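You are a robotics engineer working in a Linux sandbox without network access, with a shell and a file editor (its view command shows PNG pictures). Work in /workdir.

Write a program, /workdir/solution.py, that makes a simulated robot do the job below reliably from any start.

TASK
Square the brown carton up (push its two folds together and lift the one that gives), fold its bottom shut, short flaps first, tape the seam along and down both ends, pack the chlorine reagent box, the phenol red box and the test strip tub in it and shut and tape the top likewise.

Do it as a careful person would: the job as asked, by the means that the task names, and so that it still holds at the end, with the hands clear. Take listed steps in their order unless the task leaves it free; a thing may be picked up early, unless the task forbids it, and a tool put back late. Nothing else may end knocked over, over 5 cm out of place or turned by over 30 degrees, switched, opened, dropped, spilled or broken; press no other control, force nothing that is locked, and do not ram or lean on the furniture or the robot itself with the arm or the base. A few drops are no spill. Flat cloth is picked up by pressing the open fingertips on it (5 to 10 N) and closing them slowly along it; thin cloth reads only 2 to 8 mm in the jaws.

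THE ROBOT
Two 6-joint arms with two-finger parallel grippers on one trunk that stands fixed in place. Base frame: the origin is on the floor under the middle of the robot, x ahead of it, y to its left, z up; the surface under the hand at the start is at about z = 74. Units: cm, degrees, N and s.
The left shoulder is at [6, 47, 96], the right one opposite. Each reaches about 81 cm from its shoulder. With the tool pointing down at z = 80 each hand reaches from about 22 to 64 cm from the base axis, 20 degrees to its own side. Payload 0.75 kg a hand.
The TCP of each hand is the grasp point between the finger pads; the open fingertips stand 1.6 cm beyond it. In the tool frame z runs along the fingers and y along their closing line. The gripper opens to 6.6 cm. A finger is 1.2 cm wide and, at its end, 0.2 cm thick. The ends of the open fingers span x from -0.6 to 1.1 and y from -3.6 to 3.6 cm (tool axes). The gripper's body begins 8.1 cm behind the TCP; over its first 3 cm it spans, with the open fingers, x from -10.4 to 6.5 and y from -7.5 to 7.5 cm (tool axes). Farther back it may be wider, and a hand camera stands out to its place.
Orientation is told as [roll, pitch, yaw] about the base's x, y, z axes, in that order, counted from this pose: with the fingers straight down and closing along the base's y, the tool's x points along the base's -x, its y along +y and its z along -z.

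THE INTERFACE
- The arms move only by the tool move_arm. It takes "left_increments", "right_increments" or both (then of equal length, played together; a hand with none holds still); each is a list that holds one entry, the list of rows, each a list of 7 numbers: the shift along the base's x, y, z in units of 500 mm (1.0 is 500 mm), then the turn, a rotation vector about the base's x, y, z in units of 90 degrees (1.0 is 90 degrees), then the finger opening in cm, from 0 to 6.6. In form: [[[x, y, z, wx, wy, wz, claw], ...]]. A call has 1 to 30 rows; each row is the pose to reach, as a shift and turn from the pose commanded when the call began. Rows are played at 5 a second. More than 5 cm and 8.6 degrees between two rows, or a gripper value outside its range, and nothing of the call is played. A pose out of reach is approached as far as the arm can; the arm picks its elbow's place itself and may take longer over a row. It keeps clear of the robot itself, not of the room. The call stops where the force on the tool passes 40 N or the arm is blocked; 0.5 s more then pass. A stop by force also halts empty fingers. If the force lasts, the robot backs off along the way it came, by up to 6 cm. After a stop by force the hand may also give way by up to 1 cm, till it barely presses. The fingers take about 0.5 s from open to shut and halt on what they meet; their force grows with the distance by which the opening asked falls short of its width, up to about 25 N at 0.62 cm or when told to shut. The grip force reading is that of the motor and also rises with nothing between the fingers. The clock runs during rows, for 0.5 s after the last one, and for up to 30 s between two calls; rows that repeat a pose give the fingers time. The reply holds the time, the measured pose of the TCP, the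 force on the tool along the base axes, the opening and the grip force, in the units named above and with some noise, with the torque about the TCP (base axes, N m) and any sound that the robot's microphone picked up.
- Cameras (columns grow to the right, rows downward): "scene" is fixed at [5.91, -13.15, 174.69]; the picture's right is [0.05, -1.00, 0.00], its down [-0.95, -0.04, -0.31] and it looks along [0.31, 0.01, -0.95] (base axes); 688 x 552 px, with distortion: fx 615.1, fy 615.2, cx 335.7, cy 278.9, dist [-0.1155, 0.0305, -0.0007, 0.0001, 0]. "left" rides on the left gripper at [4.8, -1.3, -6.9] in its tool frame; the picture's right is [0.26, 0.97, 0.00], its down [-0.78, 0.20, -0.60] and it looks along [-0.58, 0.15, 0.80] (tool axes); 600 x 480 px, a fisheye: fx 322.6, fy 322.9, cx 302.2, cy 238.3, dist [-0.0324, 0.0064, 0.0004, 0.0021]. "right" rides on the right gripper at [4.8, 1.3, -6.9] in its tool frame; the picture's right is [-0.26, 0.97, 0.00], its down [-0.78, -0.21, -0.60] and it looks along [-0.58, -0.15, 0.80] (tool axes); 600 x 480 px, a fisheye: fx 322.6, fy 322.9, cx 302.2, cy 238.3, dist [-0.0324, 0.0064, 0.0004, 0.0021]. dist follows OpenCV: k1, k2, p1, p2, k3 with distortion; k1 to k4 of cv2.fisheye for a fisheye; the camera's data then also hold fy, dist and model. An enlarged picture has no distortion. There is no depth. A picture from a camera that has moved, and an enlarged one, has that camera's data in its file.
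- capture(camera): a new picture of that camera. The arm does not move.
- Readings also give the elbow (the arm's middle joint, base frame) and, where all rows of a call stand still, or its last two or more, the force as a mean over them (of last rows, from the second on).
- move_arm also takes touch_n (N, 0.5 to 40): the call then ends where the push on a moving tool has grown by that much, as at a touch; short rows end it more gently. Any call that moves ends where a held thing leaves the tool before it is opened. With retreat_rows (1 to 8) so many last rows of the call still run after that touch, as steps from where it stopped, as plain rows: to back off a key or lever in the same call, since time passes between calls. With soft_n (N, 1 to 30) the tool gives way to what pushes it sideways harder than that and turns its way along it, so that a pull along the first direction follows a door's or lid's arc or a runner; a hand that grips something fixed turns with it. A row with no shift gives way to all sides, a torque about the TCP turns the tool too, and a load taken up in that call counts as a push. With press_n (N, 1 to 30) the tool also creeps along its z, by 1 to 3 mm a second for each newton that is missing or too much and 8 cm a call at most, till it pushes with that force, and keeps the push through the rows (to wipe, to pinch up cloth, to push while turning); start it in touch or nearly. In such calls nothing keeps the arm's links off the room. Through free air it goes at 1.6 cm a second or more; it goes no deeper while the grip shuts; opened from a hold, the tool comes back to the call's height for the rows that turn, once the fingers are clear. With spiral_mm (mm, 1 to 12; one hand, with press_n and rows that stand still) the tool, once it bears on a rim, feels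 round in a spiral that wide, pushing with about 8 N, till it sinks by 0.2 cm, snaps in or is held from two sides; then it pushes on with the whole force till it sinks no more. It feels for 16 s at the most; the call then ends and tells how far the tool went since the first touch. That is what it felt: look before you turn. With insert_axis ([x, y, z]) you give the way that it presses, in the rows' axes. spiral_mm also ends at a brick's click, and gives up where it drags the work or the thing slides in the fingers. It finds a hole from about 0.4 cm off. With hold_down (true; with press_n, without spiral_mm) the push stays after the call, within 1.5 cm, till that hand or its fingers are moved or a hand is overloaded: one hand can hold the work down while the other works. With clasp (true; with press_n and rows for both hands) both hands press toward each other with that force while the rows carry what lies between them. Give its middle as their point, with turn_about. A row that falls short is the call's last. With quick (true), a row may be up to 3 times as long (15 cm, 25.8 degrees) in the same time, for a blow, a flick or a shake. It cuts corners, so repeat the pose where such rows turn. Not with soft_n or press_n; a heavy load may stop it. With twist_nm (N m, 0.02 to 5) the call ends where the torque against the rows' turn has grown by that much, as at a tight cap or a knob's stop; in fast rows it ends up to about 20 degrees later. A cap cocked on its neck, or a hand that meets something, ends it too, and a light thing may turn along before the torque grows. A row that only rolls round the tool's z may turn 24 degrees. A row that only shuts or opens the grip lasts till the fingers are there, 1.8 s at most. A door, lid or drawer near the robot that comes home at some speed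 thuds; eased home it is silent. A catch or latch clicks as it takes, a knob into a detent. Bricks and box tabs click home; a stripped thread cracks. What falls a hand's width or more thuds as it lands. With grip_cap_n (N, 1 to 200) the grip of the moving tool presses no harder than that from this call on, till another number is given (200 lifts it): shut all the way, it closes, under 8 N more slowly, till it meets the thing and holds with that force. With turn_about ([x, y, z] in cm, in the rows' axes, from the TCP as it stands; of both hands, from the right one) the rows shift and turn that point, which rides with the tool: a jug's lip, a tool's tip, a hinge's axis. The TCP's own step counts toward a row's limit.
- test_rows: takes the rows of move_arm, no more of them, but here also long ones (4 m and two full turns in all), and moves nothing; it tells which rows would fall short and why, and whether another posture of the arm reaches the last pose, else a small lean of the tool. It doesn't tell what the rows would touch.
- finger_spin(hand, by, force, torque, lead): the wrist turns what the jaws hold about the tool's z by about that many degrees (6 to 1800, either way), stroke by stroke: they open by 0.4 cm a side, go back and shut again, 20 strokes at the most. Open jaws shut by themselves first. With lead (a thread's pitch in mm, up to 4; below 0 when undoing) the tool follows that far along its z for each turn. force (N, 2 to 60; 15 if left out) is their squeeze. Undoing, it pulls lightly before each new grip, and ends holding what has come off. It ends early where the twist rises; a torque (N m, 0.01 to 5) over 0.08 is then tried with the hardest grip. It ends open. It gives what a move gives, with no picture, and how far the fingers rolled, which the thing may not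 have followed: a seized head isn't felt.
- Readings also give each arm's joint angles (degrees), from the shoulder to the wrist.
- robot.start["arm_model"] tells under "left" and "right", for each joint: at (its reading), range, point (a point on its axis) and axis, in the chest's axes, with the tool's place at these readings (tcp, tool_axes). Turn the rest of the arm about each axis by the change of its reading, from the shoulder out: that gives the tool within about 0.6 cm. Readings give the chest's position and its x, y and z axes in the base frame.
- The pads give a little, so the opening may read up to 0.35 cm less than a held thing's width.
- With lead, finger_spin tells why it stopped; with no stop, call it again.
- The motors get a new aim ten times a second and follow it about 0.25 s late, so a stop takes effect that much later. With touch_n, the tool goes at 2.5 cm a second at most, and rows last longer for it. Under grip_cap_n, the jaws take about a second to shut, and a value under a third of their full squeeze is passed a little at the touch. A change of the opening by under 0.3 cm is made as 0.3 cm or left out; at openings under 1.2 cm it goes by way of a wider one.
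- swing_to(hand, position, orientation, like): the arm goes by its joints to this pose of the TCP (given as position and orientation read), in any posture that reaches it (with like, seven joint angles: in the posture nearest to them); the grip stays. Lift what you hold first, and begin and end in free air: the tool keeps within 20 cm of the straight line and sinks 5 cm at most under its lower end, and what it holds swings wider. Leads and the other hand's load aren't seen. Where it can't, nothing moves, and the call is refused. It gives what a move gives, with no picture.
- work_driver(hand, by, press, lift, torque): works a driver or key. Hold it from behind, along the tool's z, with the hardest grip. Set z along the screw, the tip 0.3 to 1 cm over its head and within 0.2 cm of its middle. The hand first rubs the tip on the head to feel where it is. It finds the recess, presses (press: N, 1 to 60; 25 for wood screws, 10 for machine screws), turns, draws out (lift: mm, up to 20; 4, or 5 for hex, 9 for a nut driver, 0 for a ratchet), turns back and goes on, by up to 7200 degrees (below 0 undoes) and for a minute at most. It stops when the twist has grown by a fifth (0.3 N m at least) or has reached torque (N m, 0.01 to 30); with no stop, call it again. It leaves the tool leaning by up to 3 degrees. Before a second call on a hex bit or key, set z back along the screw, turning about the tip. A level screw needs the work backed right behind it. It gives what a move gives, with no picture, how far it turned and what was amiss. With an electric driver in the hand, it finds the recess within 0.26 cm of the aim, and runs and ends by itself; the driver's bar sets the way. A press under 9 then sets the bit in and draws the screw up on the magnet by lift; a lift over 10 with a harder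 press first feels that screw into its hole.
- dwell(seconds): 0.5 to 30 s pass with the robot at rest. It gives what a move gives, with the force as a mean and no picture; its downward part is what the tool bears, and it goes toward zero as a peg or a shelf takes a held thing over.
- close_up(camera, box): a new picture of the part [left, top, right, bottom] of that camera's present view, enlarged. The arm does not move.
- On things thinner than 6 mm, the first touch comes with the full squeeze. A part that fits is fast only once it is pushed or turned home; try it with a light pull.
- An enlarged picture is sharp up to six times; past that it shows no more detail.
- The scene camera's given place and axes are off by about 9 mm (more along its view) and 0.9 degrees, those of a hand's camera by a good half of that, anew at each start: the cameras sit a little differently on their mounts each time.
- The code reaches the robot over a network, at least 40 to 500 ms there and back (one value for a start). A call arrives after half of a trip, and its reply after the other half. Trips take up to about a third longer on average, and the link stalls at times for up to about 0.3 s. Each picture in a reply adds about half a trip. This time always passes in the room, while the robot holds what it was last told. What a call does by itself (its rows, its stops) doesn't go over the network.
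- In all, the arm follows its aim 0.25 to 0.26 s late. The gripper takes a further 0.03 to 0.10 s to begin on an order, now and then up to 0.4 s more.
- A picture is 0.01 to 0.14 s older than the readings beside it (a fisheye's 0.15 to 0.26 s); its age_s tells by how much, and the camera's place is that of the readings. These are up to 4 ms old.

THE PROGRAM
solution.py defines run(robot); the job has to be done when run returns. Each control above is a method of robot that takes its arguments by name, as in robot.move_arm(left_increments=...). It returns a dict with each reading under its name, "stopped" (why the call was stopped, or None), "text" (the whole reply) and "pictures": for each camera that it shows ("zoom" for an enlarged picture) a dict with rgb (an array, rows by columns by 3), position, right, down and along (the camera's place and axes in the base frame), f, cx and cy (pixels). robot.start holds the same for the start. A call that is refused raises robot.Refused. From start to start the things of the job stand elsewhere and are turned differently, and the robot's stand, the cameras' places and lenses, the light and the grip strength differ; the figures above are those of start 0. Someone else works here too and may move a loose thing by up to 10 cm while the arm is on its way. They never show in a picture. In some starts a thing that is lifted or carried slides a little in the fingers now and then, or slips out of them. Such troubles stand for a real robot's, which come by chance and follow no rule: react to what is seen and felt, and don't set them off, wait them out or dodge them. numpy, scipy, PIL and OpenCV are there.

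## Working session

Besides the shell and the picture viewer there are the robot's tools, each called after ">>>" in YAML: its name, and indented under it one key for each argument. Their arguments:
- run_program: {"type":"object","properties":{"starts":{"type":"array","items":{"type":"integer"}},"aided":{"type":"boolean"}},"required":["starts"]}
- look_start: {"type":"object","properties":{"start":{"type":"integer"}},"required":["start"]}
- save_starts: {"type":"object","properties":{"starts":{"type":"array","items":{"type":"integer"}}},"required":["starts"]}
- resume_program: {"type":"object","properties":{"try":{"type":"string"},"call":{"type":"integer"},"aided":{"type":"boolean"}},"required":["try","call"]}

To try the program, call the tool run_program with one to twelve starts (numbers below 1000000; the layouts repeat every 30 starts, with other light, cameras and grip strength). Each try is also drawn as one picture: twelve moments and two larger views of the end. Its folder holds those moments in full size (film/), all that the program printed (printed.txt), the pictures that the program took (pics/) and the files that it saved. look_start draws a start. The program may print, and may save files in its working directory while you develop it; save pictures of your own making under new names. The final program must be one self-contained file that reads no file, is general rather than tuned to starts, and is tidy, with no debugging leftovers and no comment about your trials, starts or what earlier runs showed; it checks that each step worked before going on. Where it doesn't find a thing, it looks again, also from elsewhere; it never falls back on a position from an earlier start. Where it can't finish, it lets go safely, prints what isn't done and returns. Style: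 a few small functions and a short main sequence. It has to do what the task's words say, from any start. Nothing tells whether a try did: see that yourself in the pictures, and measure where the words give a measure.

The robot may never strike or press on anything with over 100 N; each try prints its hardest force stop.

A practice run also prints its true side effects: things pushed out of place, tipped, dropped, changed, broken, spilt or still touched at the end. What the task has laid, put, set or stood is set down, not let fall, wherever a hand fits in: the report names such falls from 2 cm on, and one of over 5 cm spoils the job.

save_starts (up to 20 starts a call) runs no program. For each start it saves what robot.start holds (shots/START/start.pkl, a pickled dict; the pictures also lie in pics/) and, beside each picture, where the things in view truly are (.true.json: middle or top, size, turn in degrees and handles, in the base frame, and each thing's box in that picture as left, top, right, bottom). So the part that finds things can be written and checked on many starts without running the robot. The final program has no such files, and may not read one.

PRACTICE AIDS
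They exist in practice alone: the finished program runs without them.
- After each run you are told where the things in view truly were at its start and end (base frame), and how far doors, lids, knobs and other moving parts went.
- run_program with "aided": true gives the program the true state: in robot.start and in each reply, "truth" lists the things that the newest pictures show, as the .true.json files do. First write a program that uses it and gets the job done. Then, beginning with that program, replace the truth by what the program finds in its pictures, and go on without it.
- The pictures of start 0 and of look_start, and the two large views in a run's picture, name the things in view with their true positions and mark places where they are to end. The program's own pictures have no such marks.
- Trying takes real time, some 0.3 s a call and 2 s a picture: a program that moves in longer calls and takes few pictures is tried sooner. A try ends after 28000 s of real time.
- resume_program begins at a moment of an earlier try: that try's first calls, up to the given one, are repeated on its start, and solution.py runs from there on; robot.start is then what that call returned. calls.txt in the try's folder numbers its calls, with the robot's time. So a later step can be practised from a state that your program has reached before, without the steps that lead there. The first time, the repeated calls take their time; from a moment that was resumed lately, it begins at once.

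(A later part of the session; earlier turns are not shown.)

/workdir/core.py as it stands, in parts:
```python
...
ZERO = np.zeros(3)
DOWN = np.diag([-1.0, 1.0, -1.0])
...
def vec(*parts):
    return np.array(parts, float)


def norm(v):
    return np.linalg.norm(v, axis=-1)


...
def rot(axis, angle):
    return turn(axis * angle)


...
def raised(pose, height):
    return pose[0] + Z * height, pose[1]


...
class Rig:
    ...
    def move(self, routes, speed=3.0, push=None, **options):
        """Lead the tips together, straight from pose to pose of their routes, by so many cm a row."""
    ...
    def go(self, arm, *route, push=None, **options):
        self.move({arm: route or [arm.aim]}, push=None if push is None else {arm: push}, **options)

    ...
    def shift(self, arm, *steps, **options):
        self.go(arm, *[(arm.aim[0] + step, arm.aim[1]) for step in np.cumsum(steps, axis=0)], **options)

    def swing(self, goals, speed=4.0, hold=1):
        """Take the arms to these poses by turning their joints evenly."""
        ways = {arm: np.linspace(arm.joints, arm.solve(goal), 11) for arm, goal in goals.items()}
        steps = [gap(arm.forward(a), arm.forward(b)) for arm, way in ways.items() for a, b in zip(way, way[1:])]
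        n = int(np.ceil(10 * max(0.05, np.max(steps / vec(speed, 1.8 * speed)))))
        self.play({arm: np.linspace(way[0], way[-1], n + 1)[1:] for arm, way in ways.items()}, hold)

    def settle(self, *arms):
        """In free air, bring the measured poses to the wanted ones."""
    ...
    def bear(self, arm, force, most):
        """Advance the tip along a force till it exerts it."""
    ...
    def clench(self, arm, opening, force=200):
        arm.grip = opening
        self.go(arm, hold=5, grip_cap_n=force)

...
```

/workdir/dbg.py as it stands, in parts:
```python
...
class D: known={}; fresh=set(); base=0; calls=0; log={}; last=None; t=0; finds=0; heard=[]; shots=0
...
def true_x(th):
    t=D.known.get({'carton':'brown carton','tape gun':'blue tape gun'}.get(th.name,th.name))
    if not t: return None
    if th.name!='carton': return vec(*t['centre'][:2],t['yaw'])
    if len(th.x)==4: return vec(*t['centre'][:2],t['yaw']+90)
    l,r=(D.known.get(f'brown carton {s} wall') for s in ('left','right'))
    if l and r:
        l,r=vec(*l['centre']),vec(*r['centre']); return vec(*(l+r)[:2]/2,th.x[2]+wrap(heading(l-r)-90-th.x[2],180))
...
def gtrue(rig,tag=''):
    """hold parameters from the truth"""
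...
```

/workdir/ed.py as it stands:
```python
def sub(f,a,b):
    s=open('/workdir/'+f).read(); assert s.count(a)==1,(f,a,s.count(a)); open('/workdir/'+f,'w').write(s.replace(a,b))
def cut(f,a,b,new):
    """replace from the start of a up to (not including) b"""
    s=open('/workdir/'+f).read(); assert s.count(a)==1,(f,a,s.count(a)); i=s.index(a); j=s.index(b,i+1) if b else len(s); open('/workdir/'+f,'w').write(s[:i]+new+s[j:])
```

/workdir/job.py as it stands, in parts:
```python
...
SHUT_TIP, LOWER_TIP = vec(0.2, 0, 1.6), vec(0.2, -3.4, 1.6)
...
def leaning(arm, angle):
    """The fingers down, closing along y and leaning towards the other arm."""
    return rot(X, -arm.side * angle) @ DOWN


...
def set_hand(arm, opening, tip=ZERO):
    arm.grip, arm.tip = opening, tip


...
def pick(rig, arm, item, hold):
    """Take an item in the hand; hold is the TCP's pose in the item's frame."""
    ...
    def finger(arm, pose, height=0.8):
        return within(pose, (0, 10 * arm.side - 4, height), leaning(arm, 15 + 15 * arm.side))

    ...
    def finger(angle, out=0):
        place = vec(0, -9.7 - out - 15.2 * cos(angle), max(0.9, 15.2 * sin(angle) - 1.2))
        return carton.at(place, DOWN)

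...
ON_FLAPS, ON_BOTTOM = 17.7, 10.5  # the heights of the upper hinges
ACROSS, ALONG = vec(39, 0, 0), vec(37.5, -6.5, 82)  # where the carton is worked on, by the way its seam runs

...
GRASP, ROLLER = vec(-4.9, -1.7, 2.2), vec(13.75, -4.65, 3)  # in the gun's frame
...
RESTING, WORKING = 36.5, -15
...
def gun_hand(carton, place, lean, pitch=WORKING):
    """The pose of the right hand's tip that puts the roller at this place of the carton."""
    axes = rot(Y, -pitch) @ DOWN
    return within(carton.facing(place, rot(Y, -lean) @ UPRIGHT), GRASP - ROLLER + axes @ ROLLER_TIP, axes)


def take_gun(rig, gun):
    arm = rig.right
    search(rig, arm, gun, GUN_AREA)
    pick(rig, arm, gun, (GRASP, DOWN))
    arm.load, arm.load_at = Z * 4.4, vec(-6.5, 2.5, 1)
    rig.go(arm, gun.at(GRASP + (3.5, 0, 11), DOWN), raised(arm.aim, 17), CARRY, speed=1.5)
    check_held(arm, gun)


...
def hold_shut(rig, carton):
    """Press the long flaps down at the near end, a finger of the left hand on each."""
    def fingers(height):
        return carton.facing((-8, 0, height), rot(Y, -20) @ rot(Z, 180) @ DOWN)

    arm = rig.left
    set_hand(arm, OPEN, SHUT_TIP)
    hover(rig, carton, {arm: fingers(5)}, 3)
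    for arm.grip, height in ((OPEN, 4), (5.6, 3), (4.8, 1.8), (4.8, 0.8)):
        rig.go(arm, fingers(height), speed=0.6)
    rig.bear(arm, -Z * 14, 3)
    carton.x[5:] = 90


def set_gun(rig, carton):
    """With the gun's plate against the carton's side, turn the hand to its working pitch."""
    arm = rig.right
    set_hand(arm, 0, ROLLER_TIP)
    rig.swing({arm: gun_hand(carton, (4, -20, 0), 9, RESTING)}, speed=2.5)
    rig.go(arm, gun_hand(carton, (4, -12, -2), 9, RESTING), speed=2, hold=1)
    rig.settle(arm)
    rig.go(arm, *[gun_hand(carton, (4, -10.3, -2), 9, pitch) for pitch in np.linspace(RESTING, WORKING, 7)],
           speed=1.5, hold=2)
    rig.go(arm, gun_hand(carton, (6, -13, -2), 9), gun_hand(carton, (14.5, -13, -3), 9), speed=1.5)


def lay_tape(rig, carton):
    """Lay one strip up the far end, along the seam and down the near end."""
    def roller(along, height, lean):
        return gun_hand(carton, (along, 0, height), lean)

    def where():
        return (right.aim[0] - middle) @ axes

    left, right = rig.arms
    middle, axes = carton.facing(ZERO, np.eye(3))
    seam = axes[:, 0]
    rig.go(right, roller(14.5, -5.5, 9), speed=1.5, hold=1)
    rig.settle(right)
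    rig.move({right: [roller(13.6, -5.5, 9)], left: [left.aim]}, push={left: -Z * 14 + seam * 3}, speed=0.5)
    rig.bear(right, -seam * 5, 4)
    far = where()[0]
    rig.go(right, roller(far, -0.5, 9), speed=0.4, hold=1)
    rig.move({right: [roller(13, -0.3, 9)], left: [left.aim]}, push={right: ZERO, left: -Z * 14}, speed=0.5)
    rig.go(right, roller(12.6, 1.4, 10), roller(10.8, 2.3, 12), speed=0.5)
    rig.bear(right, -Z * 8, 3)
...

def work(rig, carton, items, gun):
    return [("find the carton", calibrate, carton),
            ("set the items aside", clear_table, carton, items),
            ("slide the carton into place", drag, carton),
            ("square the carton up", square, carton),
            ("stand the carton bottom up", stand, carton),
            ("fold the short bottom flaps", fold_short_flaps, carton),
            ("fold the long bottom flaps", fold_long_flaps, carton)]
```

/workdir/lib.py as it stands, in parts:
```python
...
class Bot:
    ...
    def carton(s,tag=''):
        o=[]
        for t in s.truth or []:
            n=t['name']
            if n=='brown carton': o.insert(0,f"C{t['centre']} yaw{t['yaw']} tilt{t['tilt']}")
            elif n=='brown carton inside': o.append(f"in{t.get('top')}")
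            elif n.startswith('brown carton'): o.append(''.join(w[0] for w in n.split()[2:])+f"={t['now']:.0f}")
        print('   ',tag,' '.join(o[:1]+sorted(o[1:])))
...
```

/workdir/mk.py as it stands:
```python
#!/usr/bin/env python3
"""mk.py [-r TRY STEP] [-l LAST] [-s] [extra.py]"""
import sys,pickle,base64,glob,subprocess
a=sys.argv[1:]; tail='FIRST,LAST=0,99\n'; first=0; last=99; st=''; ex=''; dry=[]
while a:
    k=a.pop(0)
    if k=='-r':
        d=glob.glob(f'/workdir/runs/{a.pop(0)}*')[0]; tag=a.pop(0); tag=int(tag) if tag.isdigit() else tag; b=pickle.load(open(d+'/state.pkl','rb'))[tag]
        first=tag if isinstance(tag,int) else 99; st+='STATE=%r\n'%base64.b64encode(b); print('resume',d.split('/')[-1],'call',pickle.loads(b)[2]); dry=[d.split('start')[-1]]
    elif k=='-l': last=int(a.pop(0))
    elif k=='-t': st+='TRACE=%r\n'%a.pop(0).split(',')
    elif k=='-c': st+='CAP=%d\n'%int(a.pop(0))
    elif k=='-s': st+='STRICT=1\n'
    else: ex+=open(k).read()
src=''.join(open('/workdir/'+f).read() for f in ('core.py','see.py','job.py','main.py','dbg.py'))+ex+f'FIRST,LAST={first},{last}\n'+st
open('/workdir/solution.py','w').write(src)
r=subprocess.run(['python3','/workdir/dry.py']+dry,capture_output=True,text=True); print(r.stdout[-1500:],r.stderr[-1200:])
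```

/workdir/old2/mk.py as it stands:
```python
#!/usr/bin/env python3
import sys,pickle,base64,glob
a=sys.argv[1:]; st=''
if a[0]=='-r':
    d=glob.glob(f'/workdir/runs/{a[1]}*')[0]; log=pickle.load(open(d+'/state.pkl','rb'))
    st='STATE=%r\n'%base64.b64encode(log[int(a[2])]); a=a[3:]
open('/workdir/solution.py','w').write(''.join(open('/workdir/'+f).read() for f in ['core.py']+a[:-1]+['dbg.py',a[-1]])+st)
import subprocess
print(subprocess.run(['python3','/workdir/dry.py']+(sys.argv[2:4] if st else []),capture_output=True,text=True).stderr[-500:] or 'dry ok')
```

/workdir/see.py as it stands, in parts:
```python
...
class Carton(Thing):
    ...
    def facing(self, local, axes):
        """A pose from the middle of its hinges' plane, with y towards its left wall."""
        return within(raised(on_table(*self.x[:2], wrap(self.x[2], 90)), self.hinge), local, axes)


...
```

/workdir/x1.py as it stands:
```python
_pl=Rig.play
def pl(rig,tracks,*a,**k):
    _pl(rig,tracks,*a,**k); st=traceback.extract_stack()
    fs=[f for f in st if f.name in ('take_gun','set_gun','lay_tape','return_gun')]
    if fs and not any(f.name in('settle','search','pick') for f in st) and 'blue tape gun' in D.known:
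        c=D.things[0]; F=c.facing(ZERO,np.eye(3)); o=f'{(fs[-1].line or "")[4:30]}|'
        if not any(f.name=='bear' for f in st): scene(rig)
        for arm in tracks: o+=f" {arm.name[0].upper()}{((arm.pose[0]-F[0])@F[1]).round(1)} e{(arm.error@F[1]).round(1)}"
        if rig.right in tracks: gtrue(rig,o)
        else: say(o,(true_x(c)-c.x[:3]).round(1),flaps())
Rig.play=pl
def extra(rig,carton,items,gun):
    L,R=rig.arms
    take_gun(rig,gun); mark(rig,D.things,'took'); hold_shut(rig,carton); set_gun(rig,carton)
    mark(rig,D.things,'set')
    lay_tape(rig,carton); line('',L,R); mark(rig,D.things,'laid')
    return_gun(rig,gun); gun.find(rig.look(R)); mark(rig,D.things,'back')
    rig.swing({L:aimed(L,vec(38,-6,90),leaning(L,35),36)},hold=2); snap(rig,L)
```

```bash
cd /workdir && cat runs/081_start12/log.txt | cut -c1-175
```

```text
[260] == 6 fold the long bottom flaps t=496
[264] find carton lr [39.5 -0.6 2.2 88 88 -0.9 -2.2] err [-0.7 -0.1 -0.1] s0.72 moved 0.2 W=87 bb=-1 bt=1 fb=-2 ft=2 lb=96 rb=97
[267] stayed True 0.61 [0 0.4 -0.4 0 0 0.5 -0.4]
[277] find carton lr [37.4 -6.2 80.2 88 88 2.6 -3.4] err [-0.9 0.4 -1.6] s0.80 moved 0.3 W=87 bb=-1 bt=1 fb=-1 ft=1 lb=87 rb=88
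[292] find carton lr [38.1 -5.7 80.6 88 88 44.7 43.6] err [-0.6 0.1 0.4] s0.77 moved 0.9 W=91 bb=43 bt=-2 fb=43 ft=1 lb=88 rb=87
[292] == end t=572
[294] find tape g r [38.9 -50.8 3.8] err [-0.8 -0.1 1.8] s0.70 moved 64.0
[302] find tape g rrrr [38.8 -50.7 1.1] err [-0.9 0 -0.9] s0.64 moved 0.2
[304] find tape g r [38.8 -50.8 4] err [-0.9 -0.1 2] s0.67 moved 0.1
[310] go(arm, gun.at(GRASP + (3.| R[1.3 -44.8 7.4] e[0.1 -0.1 0.1] p37 k0 [-1 -0.1 0] ro [17.7 -45 -3.8] w2.17
[325] swing({arm: gun_hand(carto| R[2.9 -34.5 7.7] e[0.1 -0.2 0.1] p37 k0 [-1.1 -0.2 0.1] ro [4.4 -19.9 -1] w2.17
[327] go(arm, gun_hand(carton, (| R[2.8 -26.3 5.7] e[-0 0 0.2] p36 k0 [-1.2 -0.2 0.1] ro [4.2 -12 -3] w2.17
[332] go(arm, *[gun_hand(carton,| R[4.3 -10.7 -2.1] e[0.3 -0.4 -0.1] p-13 k0 [-0.5 -0.2 -0] ro [4.5 -10 -2.6] w2.17
[334] go(arm, gun_hand(carton, (| R[14.4 -13.2 -2.8] e[-0.1 -0.2 0.2] p-12 k1 [-0.5 -0.2 -0] ro [14.4 -12.2 -3.4] w2.17
[336] go(right, roller(14.5, -5.| R[14.3 0.1 -5.4] e[-0.2 0.1 0.1] p-12 k1 [-0.7 -0.2 -0] ro [14.4 1 -6.1] w2.17
[339] move({right: [roller(13.6,| R[13.6 0 -5.9] e[-0 0 -0.4] L[-8 0.3 0.4] e[0 0.3 0.3] p-12 k1 [-0.7 -0.1 -0] ro [13.6 1 -6.5] w2.17
[340] bear(right, -seam * 5, 4)| R[12.5 0.1 -6] e[-0.7 0.1 -0.5] p-12 k0 [-0.6 -0.1 -0.1] ro [12.6 1 -6.6] w2.17
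[341] bear(right, -seam * 5, 4)| R[12.1 -0.3 -6] e[-0.1 -0.3 -0.5] p-12 k-1 [-0.6 -0.2 -0.1] ro [12.7 0.8 -6.6] w2.17
[342] bear(right, -seam * 5, 4)| R[11.9 -0.3 -6] e[0.1 -0.3 -0.5] p-11 k-1 [-0.7 -0.2 -0.1] ro [12.6 1 -6.6] w2.19
[343] bear(right, -seam * 5, 4)| R[11.7 -0.3 -6] e[0.3 -0.3 -0.5] p-11 k-2 [-0.6 -0.2 -0.1] ro [12.8 1.1 -6.6] w2.2
[344] bear(right, -seam * 5, 4)| R[11.4 -0.4 -6] e[0.3 -0.4 -0.5] p-11 k-3 [-0.7 -0.2 -0] ro [12.7 0.9 -6.6] w2.22
[345] bear(right, -seam * 5, 4)| R[11.1 -0.3 -5.9] e[0.4 -0.3 -0.4] p-11 k-4 [-0.7 -0.3 -0.1] ro [12.7 0.9 -6.6] w2.22
[346] bear(right, -seam * 5, 4)| R[10.9 -0.4 -5.9] e[0.5 -0.4 -0.4] p-11 k-5 [-0.7 -0.2 -0.1] ro [12.8 0.9 -6.5] w2.24
[347] bear(right, -seam * 5, 4)| R[10.7 -0.5 -6] e[0.7 -0.5 -0.5] p-10 k-4 [-0.8 -0.2 -0.1] ro [12.5 1 -6.6] w2.24
[348] bear(right, -seam * 5, 4)| R[10.6 -0.6 -5.9] e[0.9 -0.6 -0.4] p-10 k-5 [-0.7 -0.2 -0.1] ro [12.7 1 -6.5] w2.26
[349] bear(right, -seam * 5, 4)| R[10.6 -0.3 -5.6] e[-0 -0.3 -0.1] p-10 k-5 [-0.8 -0.2 -0.1] ro [12.7 1.4 -6.2] w2.26
[351] go(right, roller(far, -0.5| R[10.5 -0.1 -1] e[-0 -0.1 -0.5] p-9 k-5 [-0.8 -0.2 -0.1] ro [12.6 1.8 -1.7] w2.26
[353] move({right: [roller(13, -| R[13.1 -0.1 -0.3] e[0.1 -0.1 -0] L[-8.1 0.2 0.5] e[-0.1 0.2 0.4] p-9 k0 [-0.9 -0.2 -0.1] ro [13.4 1.8 -1.1] w2.17
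[355] go(right, roller(12.6, 1.4| R[11.6 -0.3 2] e[0.8 -0.3 -0.3] p-9 k0 [-0.9 -0.1 0] ro [11.9 1.6 1.2] w2.17
[356] bear(right, -Z * 8, 3)| R[12.1 -0.8 0.5] e[1.3 -0.8 -1.2] p-9 k0 [-0.8 -0.2 -0.1] ro [12.4 1.1 -0.3] w2.17
[357] bear(right, -Z * 8, 3)| R[12.1 -0.9 -1.2] e[1.3 -0.9 -1.3] p-9 k0 [-0.8 -0.2 -0] ro [12.4 0.9 -2] w2.17
[358] bear(right, -Z * 8, 3)| R[12.1 -1 -2.9] e[1.3 -1 -1.3] p-9 k-0 [-0.8 -0.2 -0] ro [12.5 1.1 -3.6] w2.17
[358] GAVE UP the right hand met nothing
```

```bash
cd /workdir && python3 - <<'E'
from ed import *
sub('job.py','vec(37.5, -6.5, 82)','vec(36.5, -7, 80)')
sub('job.py','pick(rig, arm, gun, (GRASP, DOWN))','pick(rig, arm, gun, (GRASP + X * 0.5, DOWN))')
cut('job.py','    rig.swing({arm: gun_hand(carton, (4, -20','def lay_tape','''    rig.swing({arm: gun_hand(carton, (1, -20, 0), 5, RESTING)}, speed=2.5)
    rig.go(arm, gun_hand(carton, (1, -12, -2), 5, RESTING), speed=2, hold=1)
    rig.settle(arm)
    rig.go(arm, *[gun_hand(carton, (1, -10.6, -2), 5, pitch) for pitch in np.linspace(RESTING, WORKING - 3, 7)],
           speed=1.5, hold=2)
    rig.go(arm, gun_hand(carton, (3, -13, -2), 5), gun_hand(carton, (14.5, -13, -3), 9), speed=1.5)


''')
sub('job.py','''    rig.bear(arm, -Z * 14, 3)
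    carton.x[5:] = 90''','''    rig.bear(arm, -Z * 17, 3)
    carton.x[5:] = 90''')
cut('job.py','    rig.go(right, roller(14.5, -5.5, 9)','def work(','''    rig.go(right, roller(14.5, -5, 9), speed=1.5, hold=1)
    rig.settle(right)
    rig.move({right: [roller(12.8, -5.2, 0), roller(11.3, -5.2, -2)], left: [left.aim] * 2},
             push={right: -seam * 5, left: seam * 3 - Z * 17}, speed=0.5, hold=2)
    rig.go(right, roller(11.3, -0.3, 5), speed=0.4, hold=1)
    rig.move({right: [roller(12.6, 0, 9)], left: [left.aim]}, push={right: ZERO, left: -Z * 17}, speed=0.5)
    rig.go(right, roller(12.4, 2, 9), roller(11.5, 2.8, 9), roller(10.2, 2.8, 10), speed=0.5, hold=1)
    rig.bear(right, -Z * 8, 3)
    top = where()[2]
    rig.go(right, roller(1, top, 11), speed=0.4, hold=1)
    rig.shift(left, Z * 4, Y * 14 + Z * 3, push=ZERO)
    rig.go(right, roller(-10.4, top, 11), speed=0.4, hold=1)
    set_hand(left, 2, SHUT_TIP)
    press = carton.facing((1, 4.5, 0.5), leaning(left, 25))
    rig.swing({left: raised(press, 4)})
    rig.go(left, press, speed=1.5)
    rig.bear(left, -Z * 17, 3)
    rig.go(right, roller(-10.6, top + 0.6, 11), push=ZERO, speed=0.5)
    rig.go(right, roller(-11.5, top + 0.8, 50), speed=1.2)
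    rig.go(right, roller(-13, top, 50), roller(-13.2, top - 2, 50), speed=0.5)
    rig.move({right: [roller(-11.6, top - 2.2, 54)], left: [left.aim]},
             push={right: seam * 5, left: -seam * 3 - Z * 17}, speed=0.5, hold=2)
    rig.go(right, roller(-11.6, top - 6.4, 54), speed=0.4, hold=1)
    rig.move({right: [roller(-14, top - 6, 50)], left: [left.aim]}, push={right: ZERO, left: -Z * 17}, speed=0.6)
    rig.go(right, roller(-16, -1, 45), roller(-16, 5, 30), gun_hand(carton, (-8, -18, 6), 15), speed=2)
    rig.shift(left, Z * 4, Y * 10 + Z * 3, push=ZERO)


''')
sub('x1.py',"if rig.right in tracks: gtrue(rig,o)","if rig.right in tracks: gtrue(rig,o+f\" T{D.last['right_ft_torque'][1]} F{norm(vec(*D.last['right_force'])):.0f} C{(true_x(c)-c.x[:3]+(-0.7,-0.1,0)).round(1)}\")")
E
python3 mk.py -r 076 6 -s -c 220 x1.py
```

```text
resume 076_start12 call 260
12 dry ['[278] == end t=0']
 
```

>>> resume_program:
  try: "076_start12"
  call: 260
  aided: true

```text
start 12: the program ran to its end; ended at 691 s after 93 calls; force stops 0; side effects: test gun is still touched; picture: runs/082_start12/film.png
truly, at the start (base frame, cm): brown carton middle [36.0, -4.1, 74.2], turned -78.0 degrees; chlorine reagent box middle [42.6, 20.5, 75.7], turned -34.0 degrees; brown carton inside top [31.6, -5.0, 81.8], turned -78.0 degrees; phenol red box middle [31.6, 26.9, 75.5], turned 141.0 degrees; test strip tub middle [55.7, 16.3, 76.2], turned -112.0 degrees; brown carton left bottom flap middle [26.9, -2.5, 74.8], turned to 0.0 degrees (shut 90.0, open 0.0); brown carton left top flap middle [43.5, 1.1, 74.8], turned to 0.0 degrees (shut 90.0, open 0.0); brown carton front bottom flap middle [27.3, -6.0, 74.2], turned to 0.0 degrees (shut 90.0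, open 0.0); brown carton left wall middle [35.2, -0.7, 74.8], turned to 2.0 degrees (shut 90.0, open 0.0); brown carton back bottom flap middle [30.5, -20.6, 75.1], turned to 0.0 degrees (shut 90.0, open 0.0); brown carton back wall middle [39.2, -18.7, 75.1], turned to 178.0 degrees (shut 90.0, open 0.0); brown carton front top flap middle [44.7, -2.2, 74.2], turned to 0.0 degrees (shut 90.0, open 0.0); brown carton back top flap middle [47.9, -16.8, 75.1], turned to 0.0 degrees (shut 90.0, open 0.0)
truly, at the end (base frame, cm): brown carton middle [36.7, -12.2, 86.6], turned -4.0 degrees; chlorine reagent box middle [27.8, 16.3, 75.7], turned 0.0 degrees; brown carton inside top [37.2, -4.6, 91.1], turned -4.0 degrees; phenol red box middle [27.8, 26.1, 75.5], turned -180.0 degrees; test strip tub middle [55.7, 19.0, 76.2], turned -113.0 degrees; blue tape gun middle [35.0, -7.5, 107.9], turned 3.0 degrees; brown carton back bottom flap middle [38.0, -0.8, 91.7], turned to 89.6 degrees (shut 90.0, open 0.0); brown carton left bottom flap middle [30.1, -4.2, 91.3], turned to 90.0 degrees (shut 90.0, open 0.0); brown carton back wall middle [38.2, 3.1, 86.6], turned to 92.0 degrees (shut 90.0, open 0.0); brown carton front bottom flap middle [37.0, -8.4, 91.7], turned to 90.3 degrees (shut 90.0, open 0.0); brown carton left wall middle [26.3, -3.9, 86.6], turned to 88.0 degrees (shut 90.0, open 0.0); brown carton right bottom flap middle [44.8, -4.9, 91.3], turned to 90.0 degrees (shut 90.0, open 0.0); brown carton right wall middle [48.6, -5.3, 86.6], turned to 88.0 degrees (shut 90.0, open 0.0); brown carton left top flap middle [26.3, -3.9, 78.2], turned to 0.3 degrees (shut 90.0, open 0.0); brown carton front top flap middle [36.7, -12.2, 77.8], turned to 0.1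 degrees (shut 90.0, open 0.0); brown carton right top flap middle [48.6, -5.3, 78.2], turned to -0.0 degrees (shut 90.0, open 0.0)
truly, parts that move: brown carton left bottom flap turns from 90 (shut) to 0 (open) degrees: 0 at the start, 0 to 96.3 on the way, 90 at the end; brown carton left top flap turns from 90 (shut) to 0 (open) degrees: 0 at the start, 0 to 0.3 on the way, 0.3 at the end; brown carton front bottom flap turns from 90 (shut) to 0 (open) degrees: 0 at the start, -1.5 to 90.3 on the way, 90.3 at the end; brown carton left wall turns from 90 (shut) to 0 (open) degrees: 2 at the start, 2 to 91.6 on the way, 88 at the end; brown carton back bottom flap turns from 90 (shut) to 0 (open) degrees: 0 at the start, -1.4 to 90.3 on the way, 89.6 at the end; brown carton back wall turns from 90 (shut) to 0 (open) degrees: 178 at the start, 88.4 to 178 on the way, 92 at the end; brown carton front top flap turns from 90 (shut) to 0 (open) degrees: 0 at the start, -4.2 to 1.8 on the way, 0.1 at the end; brown carton back top flap turns from 90 (shut) to 0 (open) degrees: 0 at the start, -2 to 2.5 on the way, 0.8 at the end
```

```bash
cd /workdir && cat runs/082_start12/log.txt | cut -c1-200
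```

```text
[260] == 6 fold the long bottom flaps t=496
[264] find carton lr [39.5 -0.7 2.2 88 88 -0.9 -2.4] err [-0.7 -0.1 -0.2] s0.73 moved 0.1 W=87 bb=-1 bt=1 fb=-2 ft=2 lb=96 rb=97
[267] stayed True 0.63 [0 0.4 -0.3 0 0 0.5 -0.2]
[276] find carton lr [36.2 -6.8 78.4 88 88 0.9 -2.9] err [-0.9 0.4 -1.8] s0.83 moved 0.3 W=87 bb=-1 bt=1 fb=-1 ft=1 lb=87 rb=87
[291] find carton lr [36.8 -6.2 78.1 88 88 45.1 45.7] err [-0.5 0.1 -0.1] s0.67 moved 0.8 W=92 bb=43 bt=-1 fb=45 ft=2 lb=88 rb=88
[291] == end t=571
[293] find tape g r [38.9 -50.8 3.7] err [-0.8 -0.1 1.7] s0.70 moved 64.0
[301] find tape g rrrr [38.8 -50.7 1.1] err [-0.9 0 -0.9] s0.65 moved 0.2
[303] find tape g r [38.8 -50.7 3.9] err [-0.9 -0 1.9] s0.61 moved 0.1
[311] go(arm, gun.at(GRASP + (3.| R[4.4 -44 7.4] e[0.1 -0.2 0.1] T0.01 F9 C[-0.2 -0.2 0.1] p37 k0 [-0.4 -0.1 0.1] ro [20.4 -43.8 -3.4] w2.17
[314] stayed True 0.67 [-0.1 -0.3 -0.1 0 0 0 0.1]
[325] swing({arm: gun_hand(carto| R[0.3 -34.3 7.7] e[-0 -0 0.1] T0.22 F8 C[-0.2 0.3 0.3] p37 k1 [-0.5 -0.3 0.2] ro [1.1 -19.9 -0.6] w2.17
[327] go(arm, gun_hand(carton, (| R[0.2 -26.3 5.8] e[-0.1 -0 0.1] T0.31 F10 C[-0.2 0.3 0.3] p36 k1 [-0.5 -0.2 0.1] ro [0.9 -12 -2.5] w2.17
[330] go(arm, *[gun_hand(carton,| R[1.6 -10.1 -2.2] e[0.6 -0.5 -0.2] T0.13 F3 C[0 1.6 8.3] p-12 k1 [0.1 -0.2 -0] ro [1.6 -9.2 -2] w2.17
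[332] go(arm, gun_hand(carton, (| R[14.3 -13.1 -2.9] e[-0.2 -0.1 0.1] T0.23 F7 C[0 1.6 8.3] p-13 k1 [-0 -0.2 0.1] ro [14.3 -12.2 -3] w2.17
[334] go(right, roller(14.5, -5,| R[14.4 -0 -5] e[-0.1 -0 -0] T0.06 F11 C[0 1.6 8.3] p-12 k0 [-0.1 -0.2 -0] ro [14.4 0.9 -5.1] w2.17
[337] move({right: [roller(12.8,| R[11.7 -0.2 -5.7] e[0.4 -0.2 -0.5] L[-8.1 0.3 0.2] e[-0.1 0.3 0.1] T-0.87 F19 C[-0.1 1.5 8.3] p-11 k-3 [-0.1 -0.2 -0] ro [12.9 1.1 -5.9] w2.2
[339] go(right, roller(11.3, -0.| R[11.2 -0 -0.8] e[-0.1 -0 -0.5] T-0.68 F18 C[-0.1 1.5 8.3] p-10 k-3 [-0.1 -0.2 0] ro [12.5 1.6 -1] w2.22
[341] move({right: [roller(12.6,| R[12.5 0.1 -0.3] e[-0.1 0.1 -0.3] L[-8.1 0.3 0.2] e[-0.1 0.3 0.1] T0.23 F8 C[-0.1 1.5 8.3] p-10 k0 [-0.2 -0.2 0] ro [12.7 1.7 -0.5] w2.17
[343] go(right, roller(12.4, 2, | R[10.1 0.1 2.4] e[-0.1 0.1 -0.4] T0.0 F16 C[-0.1 1.5 8.3] p-10 k0 [-0.2 -0.2 0] ro [10.2 1.8 2.2] w2.17
[344] bear(right, -Z * 8, 3)| R[10.1 0.1 2.1] e[-0.1 0.1 0] T0.21 F8 C[-0.1 1.5 8.3] p-10 k-0 [-0.1 -0.2 -0] ro [10.4 1.8 2] w2.17 ['rip']
[345] bear(right, -Z * 8, 3)| R[10.1 0.2 2] e[-0.1 0.2 0.4] T0.23 F11 C[-0.1 1.5 8.3] p-10 k-0 [-0.1 -0.2 -0] ro [10.3 1.9 2] w2.17
[346] bear(right, -Z * 8, 3)| R[10.1 0.2 2.1] e[-0.1 0.2 0] T0.0 F3 C[-0.1 1.5 8.3] p-10 k0 [-0.1 -0.2 -0] ro [10.2 1.8 2] w2.17
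[348] go(right, roller(1, top, 1| R[1.4 -0 2] e[0.4 -0 -0] T-0.21 F8 C[-0.1 1.5 8.3] p-10 k0 [-0.1 -0.2 -0] ro [1.5 1.5 1.9] w2.17 ['rip, rip']
[350] shift(left, Z * 4, Y * 14 | L[-10.8 13.8 7.3] e[0.1 0.1 0.2] [0.6 1.7 8.1] W=88 bb=90 bt=1 fb=90 lb=90 rb=90
[352] go(right, roller(-10.4, to| R[-9.8 -0.1 2] e[0.6 -0.1 -0.1] T-0.19 F7 C[-0.1 1.6 8.1] p-11 k1 [-0.1 -0.2 0] ro [-9.8 1.2 1.9] w2.17 ['rip, rip, rip, rip']
[353] STOP stopped in row 17 (left hand): the arm was blocked (hand on the other arm); the commanded pose is now the measured one
[353] GAVE UP stopped in row 17 (left hand): the arm was blocked (hand on the other arm); the commanded pose is now the measured one
```

```bash
cd /workdir && python3 - <<'E'
from ed import *
sub('job.py','''    rig.go(arm, *[gun_hand(carton, (1, -10.6, -2), 5, pitch) for pitch in np.linspace(RESTING, WORKING - 3, 7)],
           speed=1.5, hold=2)
''','''    rig.clench(arm, 0, 10)
    rig.go(arm, *[gun_hand(carton, (1, -10.7, -2), 5, pitch) for pitch in np.linspace(RESTING, WORKING - 1, 7)],
           speed=1.2, hold=2)
    rig.clench(arm, 0)
''')
sub('job.py','carton.facing((1, 4.5, 0.5), leaning(left, 25))','carton.facing((5.5, 3, 0.5), leaning(left, 30))')
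sub('job.py','roller(11.3, -5.2, -2)','roller(11, -5, -2)')
sub('job.py','push={right: -seam * 5, left: seam * 3 - Z * 17}','push={right: -seam * 6, left: seam * 3 - Z * 17}')
sub('job.py','roller(11.3, -0.3, 5)','roller(11, 0, 5)')
E
python3 mk.py -r 082 took -s -c 220 <(sed 's/take_gun(rig,gun); mark(rig,D.things,.took.); //' x1.py)
```

```text
resume 082_start12 call 311
12
 dry
 ['[311] == end t=0']
 [343] RANGE right [80 5 135 173 59 -38] ['lay_tape', 'go', 'move', 'pl']
 
```

```bash
cd /workdir && python3 - <<'E'
from ed import *
sub('job.py','rig.go(right, roller(-16, -1, 45), roller(-16, 5, 30), gun_hand(carton, (-8, -18, 6), 15), speed=2)','rig.go(right, roller(-14.5, 4, 45), gun_hand(carton, (-8, -18, 6), 15), speed=2)')
E
python3 mk.py -r 082 took -s -c 220 <(sed 's/take_gun(rig,gun); mark(rig,D.things,.took.); //' x1.py)
```

```text
resume 082_start12 call 311
12 dry ['[311] == end t=0']
 
```

>>> resume_program:
  try: "082_start12"
  call: 311
  aided: true

```text
start 12: the program ran to its end; ended at 699 s after 48 calls; force stops 0; side effects: test gun is still touched; picture: runs/083_start12/film.png
truly, at the start (base frame, cm): brown carton middle [36.0, -4.1, 74.2], turned -78.0 degrees; chlorine reagent box middle [42.6, 20.5, 75.7], turned -34.0 degrees; brown carton inside top [31.6, -5.0, 81.8], turned -78.0 degrees; phenol red box middle [31.6, 26.9, 75.5], turned 141.0 degrees; test strip tub middle [55.7, 16.3, 76.2], turned -112.0 degrees; brown carton left bottom flap middle [26.9, -2.5, 74.8], turned to 0.0 degrees (shut 90.0, open 0.0); brown carton left top flap middle [43.5, 1.1, 74.8], turned to 0.0 degrees (shut 90.0, open 0.0); brown carton front bottom flap middle [27.3, -6.0, 74.2], turned to 0.0 degrees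 (shut 90.0, open 0.0); brown carton left wall middle [35.2, -0.7, 74.8], turned to 2.0 degrees (shut 90.0, open 0.0); brown carton back bottom flap middle [30.5, -20.6, 75.1], turned to 0.0 degrees (shut 90.0, open 0.0); brown carton back wall middle [39.2, -18.7, 75.1], turned to 178.0 degrees (shut 90.0, open 0.0); brown carton front top flap middle [44.7, -2.2, 74.2], turned to 0.0 degrees (shut 90.0, open 0.0); brown carton back top flap middle [47.9, -16.8, 75.1], turned to 0.0 degrees (shut 90.0, open 0.0)
truly, at the end (base frame, cm): brown carton middle [36.0, -13.3, 86.6], turned -10.0 degrees; chlorine reagent box middle [27.8, 16.3, 75.7], turned 0.0 degrees; brown carton inside top [37.4, -5.8, 91.1], turned -10.0 degrees; phenol red box middle [27.8, 26.1, 75.5], turned -180.0 degrees; test strip tub middle [55.7, 19.0, 76.2], turned -113.0 degrees; blue tape gun middle [35.0, -7.8, 107.9], turned -15.0 degrees; brown carton back bottom flap middle [37.9, -1.9, 91.7], turned to 89.9 degrees (shut 90.0, open 0.0); brown carton left bottom flap middle [30.1, -4.4, 91.3], turned to 90.0 degrees (shut 90.0, open 0.0); brown carton back wall middle [38.6, 1.8, 86.6], turned to 89.5 degrees (shut 90.0, open 0.0); brown carton front bottom flap middle [36.7, -9.6, 91.7], turned to 90.3 degrees (shut 90.0, open 0.0); brown carton right bottom flap middle [44.6, -7.1, 91.3], turned to 90.0 degrees (shut 90.0, open 0.0); brown carton left wall middle [26.3, -3.7, 86.6], turned to 90.5 degrees (shut 90.0, open 0.0); brown carton right wall middle [48.3, -7.8, 86.6], turned to 90.5 degrees (shut 90.0, open 0.0); brown carton left top flap middle [26.3, -3.7, 78.2], turned to 0.3 degrees (shut 90.0, open 0.0); brown carton front top flap middle [36.0, -13.3, 77.8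], turned to -0.1 degrees (shut 90.0, open 0.0); brown carton right top flap middle [48.3, -7.8, 78.2], turned to -0.0 degrees (shut 90.0, open 0.0)
truly, parts that move: brown carton left bottom flap turns from 90 (shut) to 0 (open) degrees: 0 at the start, 0 to 96.3 on the way, 90 at the end; brown carton left top flap turns from 90 (shut) to 0 (open) degrees: 0 at the start, 0 to 0.3 on the way, 0.3 at the end; brown carton front bottom flap turns from 90 (shut) to 0 (open) degrees: 0 at the start, -1.5 to 90.3 on the way, 90.3 at the end; brown carton left wall turns from 90 (shut) to 0 (open) degrees: 2 at the start, 2 to 91.6 on the way, 90.5 at the end; brown carton back bottom flap turns from 90 (shut) to 0 (open) degrees: 0 at the start, -1.4 to 90.3 on the way, 89.9 at the end; brown carton back wall turns from 90 (shut) to 0 (open) degrees: 178 at the start, 88.4 to 178 on the way, 89.5 at the end; brown carton front top flap turns from 90 (shut) to 0 (open) degrees: 0 at the start, -4.2 to 1.8 on the way, -0.1 at the end; brown carton back top flap turns from 90 (shut) to 0 (open) degrees: 0 at the start, -2 to 2.5 on the way, 0.9 at the end
```

```bash
cd /workdir && cat runs/083_start12/log.txt | cut -c1-200
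```

```text
[311] == end t=608
[314] stayed True 0.68 [-0.1 -0.3 -0.1 0 0 0 0.1]
[325] swing({arm: gun_hand(carto| R[0.3 -34.2 7.6] e[-0 0 -0] T0.23 F8 C[-0.2 0.2 0.3] p37 k0 [-0.5 -0.2 0.2] ro [1.2 -19.8 -0.6] w2.17
[327] go(arm, gun_hand(carton, (| R[0.1 -26.3 5.7] e[-0.2 0 0.1] T0.3 F10 C[-0.2 0.2 0.3] p36 k1 [-0.5 -0.2 0.1] ro [0.9 -11.9 -2.5] w2.17
[332] clench(arm, 0, 10)| R[0.4 -26.3 5.4] e[0 -0 -0.2] T0.24 F9 C[-0.2 0.2 0.3] p37 k1 [-0.5 -0.2 0.2] ro [0.9 -11.8 -2.7] w2.19
[334] go(arm, *[gun_hand(carton,| R[1.4 -10.8 -2.1] e[0.4 -0.4 -0.1] T0.16 F1 C[-0.1 0.4 1.1] p-14 k2 [-0.1 -0.2 -0] ro [1.1 -10.6 -2.1] w2.2
[336] clench(arm, 0)| R[1.4 -10.7 -2.1] e[0.4 -0.3 -0.1] T0.23 F2 C[-0.1 0.5 1.4] p-14 k2 [-0.1 -0.2 -0] ro [1 -10.4 -2.1] w2.17
[338] go(arm, gun_hand(carton, (| R[14.4 -13 -3] e[-0.1 -0 0] T0.18 F8 C[-0.1 0.5 1.4] p-14 k1 [-0.1 -0.2 -0] ro [14.3 -12.9 -3.1] w2.17
[340] go(right, roller(14.5, -5,| R[14.3 -0.1 -5.1] e[-0.2 -0.1 -0.1] T0.08 F10 C[-0.1 0.5 1.4] p-14 k1 [-0.1 -0.2 0] ro [14.3 0.2 -5.2] w2.17
[343] move({right: [roller(12.8,| R[11.2 -0.2 -5.4] e[0.2 -0.2 -0.4] L[-8 0.3 0.2] e[-0 0.3 0.1] T-0.91 F19 C[-0.1 0.4 1.6] p-13 k-4 [-0.2 -0.2 -0.1] ro [12.7 0.4 -5.9] w2.22
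[345] go(right, roller(11, 0, 5)| R[10.7 -0 -0.6] e[-0.3 -0 -0.6] T-0.67 F17 C[-0.2 0.4 1.6] p-12 k-5 [-0.3 -0.2 -0] ro [12.6 0.9 -1] w2.26 ['rip, rip']
[347] move({right: [roller(12.6,| R[12.4 0.1 0.2] e[-0.2 0.1 0.2] L[-8.1 0.3 0.2] e[-0.1 0.3 0.1] T0.17 F11 C[-0.2 0.5 1.4] p-12 k-1 [-0.3 -0.3 0] ro [12.9 1.1 -0.1] w2.17
[349] go(right, roller(12.4, 2, | R[10.1 0 2.5] e[-0.1 0 -0.3] T-0.03 F16 C[-0.2 0.5 1.4] p-12 k0 [-0.3 -0.2 -0.1] ro [10.3 0.9 2.2] w2.17
[350] bear(right, -Z * 8, 3)| R[10.1 0.1 2.3] e[-0.1 0.1 0.1] T0.18 F8 C[-0.1 0.5 1.4] p-12 k-0 [-0.4 -0.2 -0.1] ro [10.5 1.2 1.9] w2.17 ['rip']
[351] bear(right, -Z * 8, 3)| R[10.1 0.2 2.2] e[-0.1 0.2 0.4] T0.23 F11 C[-0.1 0.5 1.4] p-13 k0 [-0.4 -0.2 -0] ro [10.4 0.9 1.9] w2.17
[352] bear(right, -Z * 8, 3)| R[10.1 0 2.2] e[-0.1 0 0] T0.01 F3 C[-0.1 0.5 1.4] p-12 k0 [-0.4 -0.2 -0] ro [10.2 0.9 1.9] w2.17
[354] go(right, roller(1, top, 1| R[1.5 -0.1 2.2] e[0.5 -0.1 -0] T-0.24 F8 C[-0.2 0.5 1.4] p-13 k-0 [-0.3 -0.2 -0] ro [1.9 0.6 1.9] w2.17 ['rip, rip, rip']
[356] shift(left, Z * 4, Y * 14 | L[-10.9 13.8 7.2] e[-0 0.1 0.1] [0.5 0.6 1.4] W=90 bb=90 bt=2 fb=90 ft=-1 lb=90 rb=90
[358] go(right, roller(-10.4, to| R[-10.1 -0.1 2.1] e[0.3 -0.1 -0.1] T-0.16 F7 C[-0.2 0.5 1.4] p-13 k-0 [-0.3 -0.2 -0] ro [-9.7 0.6 1.9] w2.17 ['rip, rip, rip']
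[359] STOP stopped in row 15 (left hand): the arm was blocked (hand on the other arm); the commanded pose is now the measured one
[359] GAVE UP stopped in row 15 (left hand): the arm was blocked (hand on the other arm); the commanded pose is now the measured one
```

```bash
cd /workdir && python3 - <<'E'
from ed import *
cut('job.py','    rig.shift(left, Z * 4, Y * 14 + Z * 3, push=ZERO)','    rig.bear(left, -Z * 17, 3)\n    rig.go(right, roller(-10.6','''    rig.go(left, raised(left.aim, 3), finger(-8, 12, 5), push=ZERO)
    rig.go(right, roller(-10.6, top, 11), speed=0.4, hold=1)
    left.grip = 0
    rig.go(left, finger(5, 12, 5), finger(5, 3.5, 3), finger(5, 3.5, 1), speed=2)
''')
sub('job.py','''    def where():
''','''    def finger(*place):
        return carton.facing(place, leaning(left, 45) @ rot(Z, 180))

    def where():
''')
sub('job.py','rig.go(right, roller(-10.6, top + 0.6, 11), push=ZERO, speed=0.5)','rig.go(right, roller(-10.8, top + 0.6, 11), push=ZERO, speed=0.5)')
E
python3 mk.py -r 083 set -s -c 220 <(sed 's/take_gun(rig,gun); mark.*//' x1.py)
```

```text
resume 083_start12 call 338
12
 dry
 ['[338] == end t=0']
 [345] RANGE left [42 8 107 50 49 -180] ['lay_tape', 'go', 'move', 'pl']
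 [348] RANGE left [40 11 103 50 51 -180] ['lay_tape', 'go', 'move', 'pl']
 [357] RANGE left [34 23 78 45 64 -174] ['shift', 'go', 'move', 'pl']
 
```

```bash
cd /workdir && sed -i 's/leaning(left, 45) @ rot(Z, 180))/leaning(left, 45) @ rot(Z, -135))/' job.py && python3 mk.py -r 083 set -s -c 220 <(sed 's/take_gun(rig,gun); mark.*//' x1.py)
```

```text
resume 083_start12 call 338
12
 dry
 ['[338] == end t=0']
 [345] RANGE left [56 10 100 20 39 -177] ['lay_tape', 'go', 'move', 'pl']
 
```

```bash
cd /workdir && sed -i 's/leaning(left, 45) @ rot(Z, -135))/leaning(left, 45) @ rot(Z, 135))/' job.py && python3 mk.py -r 083 set -s -c 220 <(sed 's/take_gun(rig,gun); mark.*//' x1.py)
```

```text
resume 083_start12 call 338
12 dry ['[338] == end t=0']
 
```

>>> resume_program:
  try: "083_start12"
  call: 338
  aided: true

```text
start 12: the program ran to its end; ended at 757 s after 57 calls; force stops 0; side effects: none; picture: runs/084_start12/film.png
truly, at the start (base frame, cm): brown carton middle [36.0, -4.1, 74.2], turned -78.0 degrees; chlorine reagent box middle [42.6, 20.5, 75.7], turned -34.0 degrees; brown carton inside top [31.6, -5.0, 81.8], turned -78.0 degrees; phenol red box middle [31.6, 26.9, 75.5], turned 141.0 degrees; test strip tub middle [55.7, 16.3, 76.2], turned -112.0 degrees; brown carton left bottom flap middle [26.9, -2.5, 74.8], turned to 0.0 degrees (shut 90.0, open 0.0); brown carton left top flap middle [43.5, 1.1, 74.8], turned to 0.0 degrees (shut 90.0, open 0.0); brown carton front bottom flap middle [27.3, -6.0, 74.2], turned to 0.0 degrees (shut 90.0, open 0.0); brown carton left wall middle [35.2, -0.7, 74.8], turned to 2.0 degrees (shut 90.0, open 0.0); brown carton back bottom flap middle [30.5, -20.6, 75.1], turned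 to 0.0 degrees (shut 90.0, open 0.0); brown carton back wall middle [39.2, -18.7, 75.1], turned to 178.0 degrees (shut 90.0, open 0.0); brown carton front top flap middle [44.7, -2.2, 74.2], turned to 0.0 degrees (shut 90.0, open 0.0); brown carton back top flap middle [47.9, -16.8, 75.1], turned to 0.0 degrees (shut 90.0, open 0.0)
truly, at the end (base frame, cm): brown carton middle [36.2, -12.7, 86.6], turned -10.0 degrees; chlorine reagent box middle [27.8, 16.3, 75.7], turned 0.0 degrees; brown carton inside top [37.6, -5.2, 91.1], turned -10.0 degrees; phenol red box middle [27.8, 26.1, 75.5], turned -180.0 degrees; test strip tub middle [55.7, 19.0, 76.2], turned -113.0 degrees; brown carton back bottom flap middle [38.1, -1.3, 91.7], turned to 89.9 degrees (shut 90.0, open 0.0); blue tape gun middle [39.5, -50.7, 76.9], turned 4.0 degrees; brown carton back wall middle [38.8, 2.4, 86.6], turned to 89.4 degrees (shut 90.0, open 0.0); brown carton right bottom flap middle [44.7, -6.5, 91.3], turned to 89.9 degrees (shut 90.0, open 0.0); brown carton left bottom flap middle [30.3, -3.8, 91.3], turned to 89.9 degrees (shut 90.0, open 0.0); brown carton front bottom flap middle [36.9, -9.0, 91.7], turned to 90.2 degrees (shut 90.0, open 0.0); brown carton right wall middle [48.5, -7.2, 86.6], turned to 90.6 degrees (shut 90.0, open 0.0); brown carton back top flap middle [38.8, 2.3, 77.8], turned to 1.7 degrees (shut 90.0, open 0.0); brown carton left wall middle [26.5, -3.2, 86.6], turned to 90.6 degrees (shut 90.0, open 0.0); brown carton left top flap middle [26.5, -3.2, 78.2], turned to 0.3 degrees (shut 90.0, open 0.0); brown carton front top flap middle [36.2, -12.8, 77.8], turned to -1.1 degrees (shut 90.0, open 0.0)
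truly, parts that move: brown carton left bottom flap turns from 90 (shut) to 0 (open) degrees: 0 at the start, 0 to 90 on the way, 89.9 at the end; brown carton left top flap turns from 90 (shut) to 0 (open) degrees: 0 at the start, 0 to 0.3 on the way, 0.3 at the end; brown carton front bottom flap turns from 90 (shut) to 0 (open) degrees: 0 at the start, 0 to 90.3 on the way, 90.2 at the end; brown carton left wall turns from 90 (shut) to 0 (open) degrees: 2 at the start, 2 to 91.6 on the way, 90.6 at the end; brown carton back bottom flap turns from 90 (shut) to 0 (open) degrees: 0 at the start, 0 to 90.3 on the way, 89.9 at the end; brown carton back wall turns from 90 (shut) to 0 (open) degrees: 178 at the start, 88.4 to 178 on the way, 89.4 at the end; brown carton front top flap turns from 90 (shut) to 0 (open) degrees: 0 at the start, -3.8 to 1.7 on the way, -1.1 at the end; brown carton back top flap turns from 90 (shut) to 0 (open) degrees: 0 at the start, -1.2 to 5.3 on the way, 1.7 at the end
```

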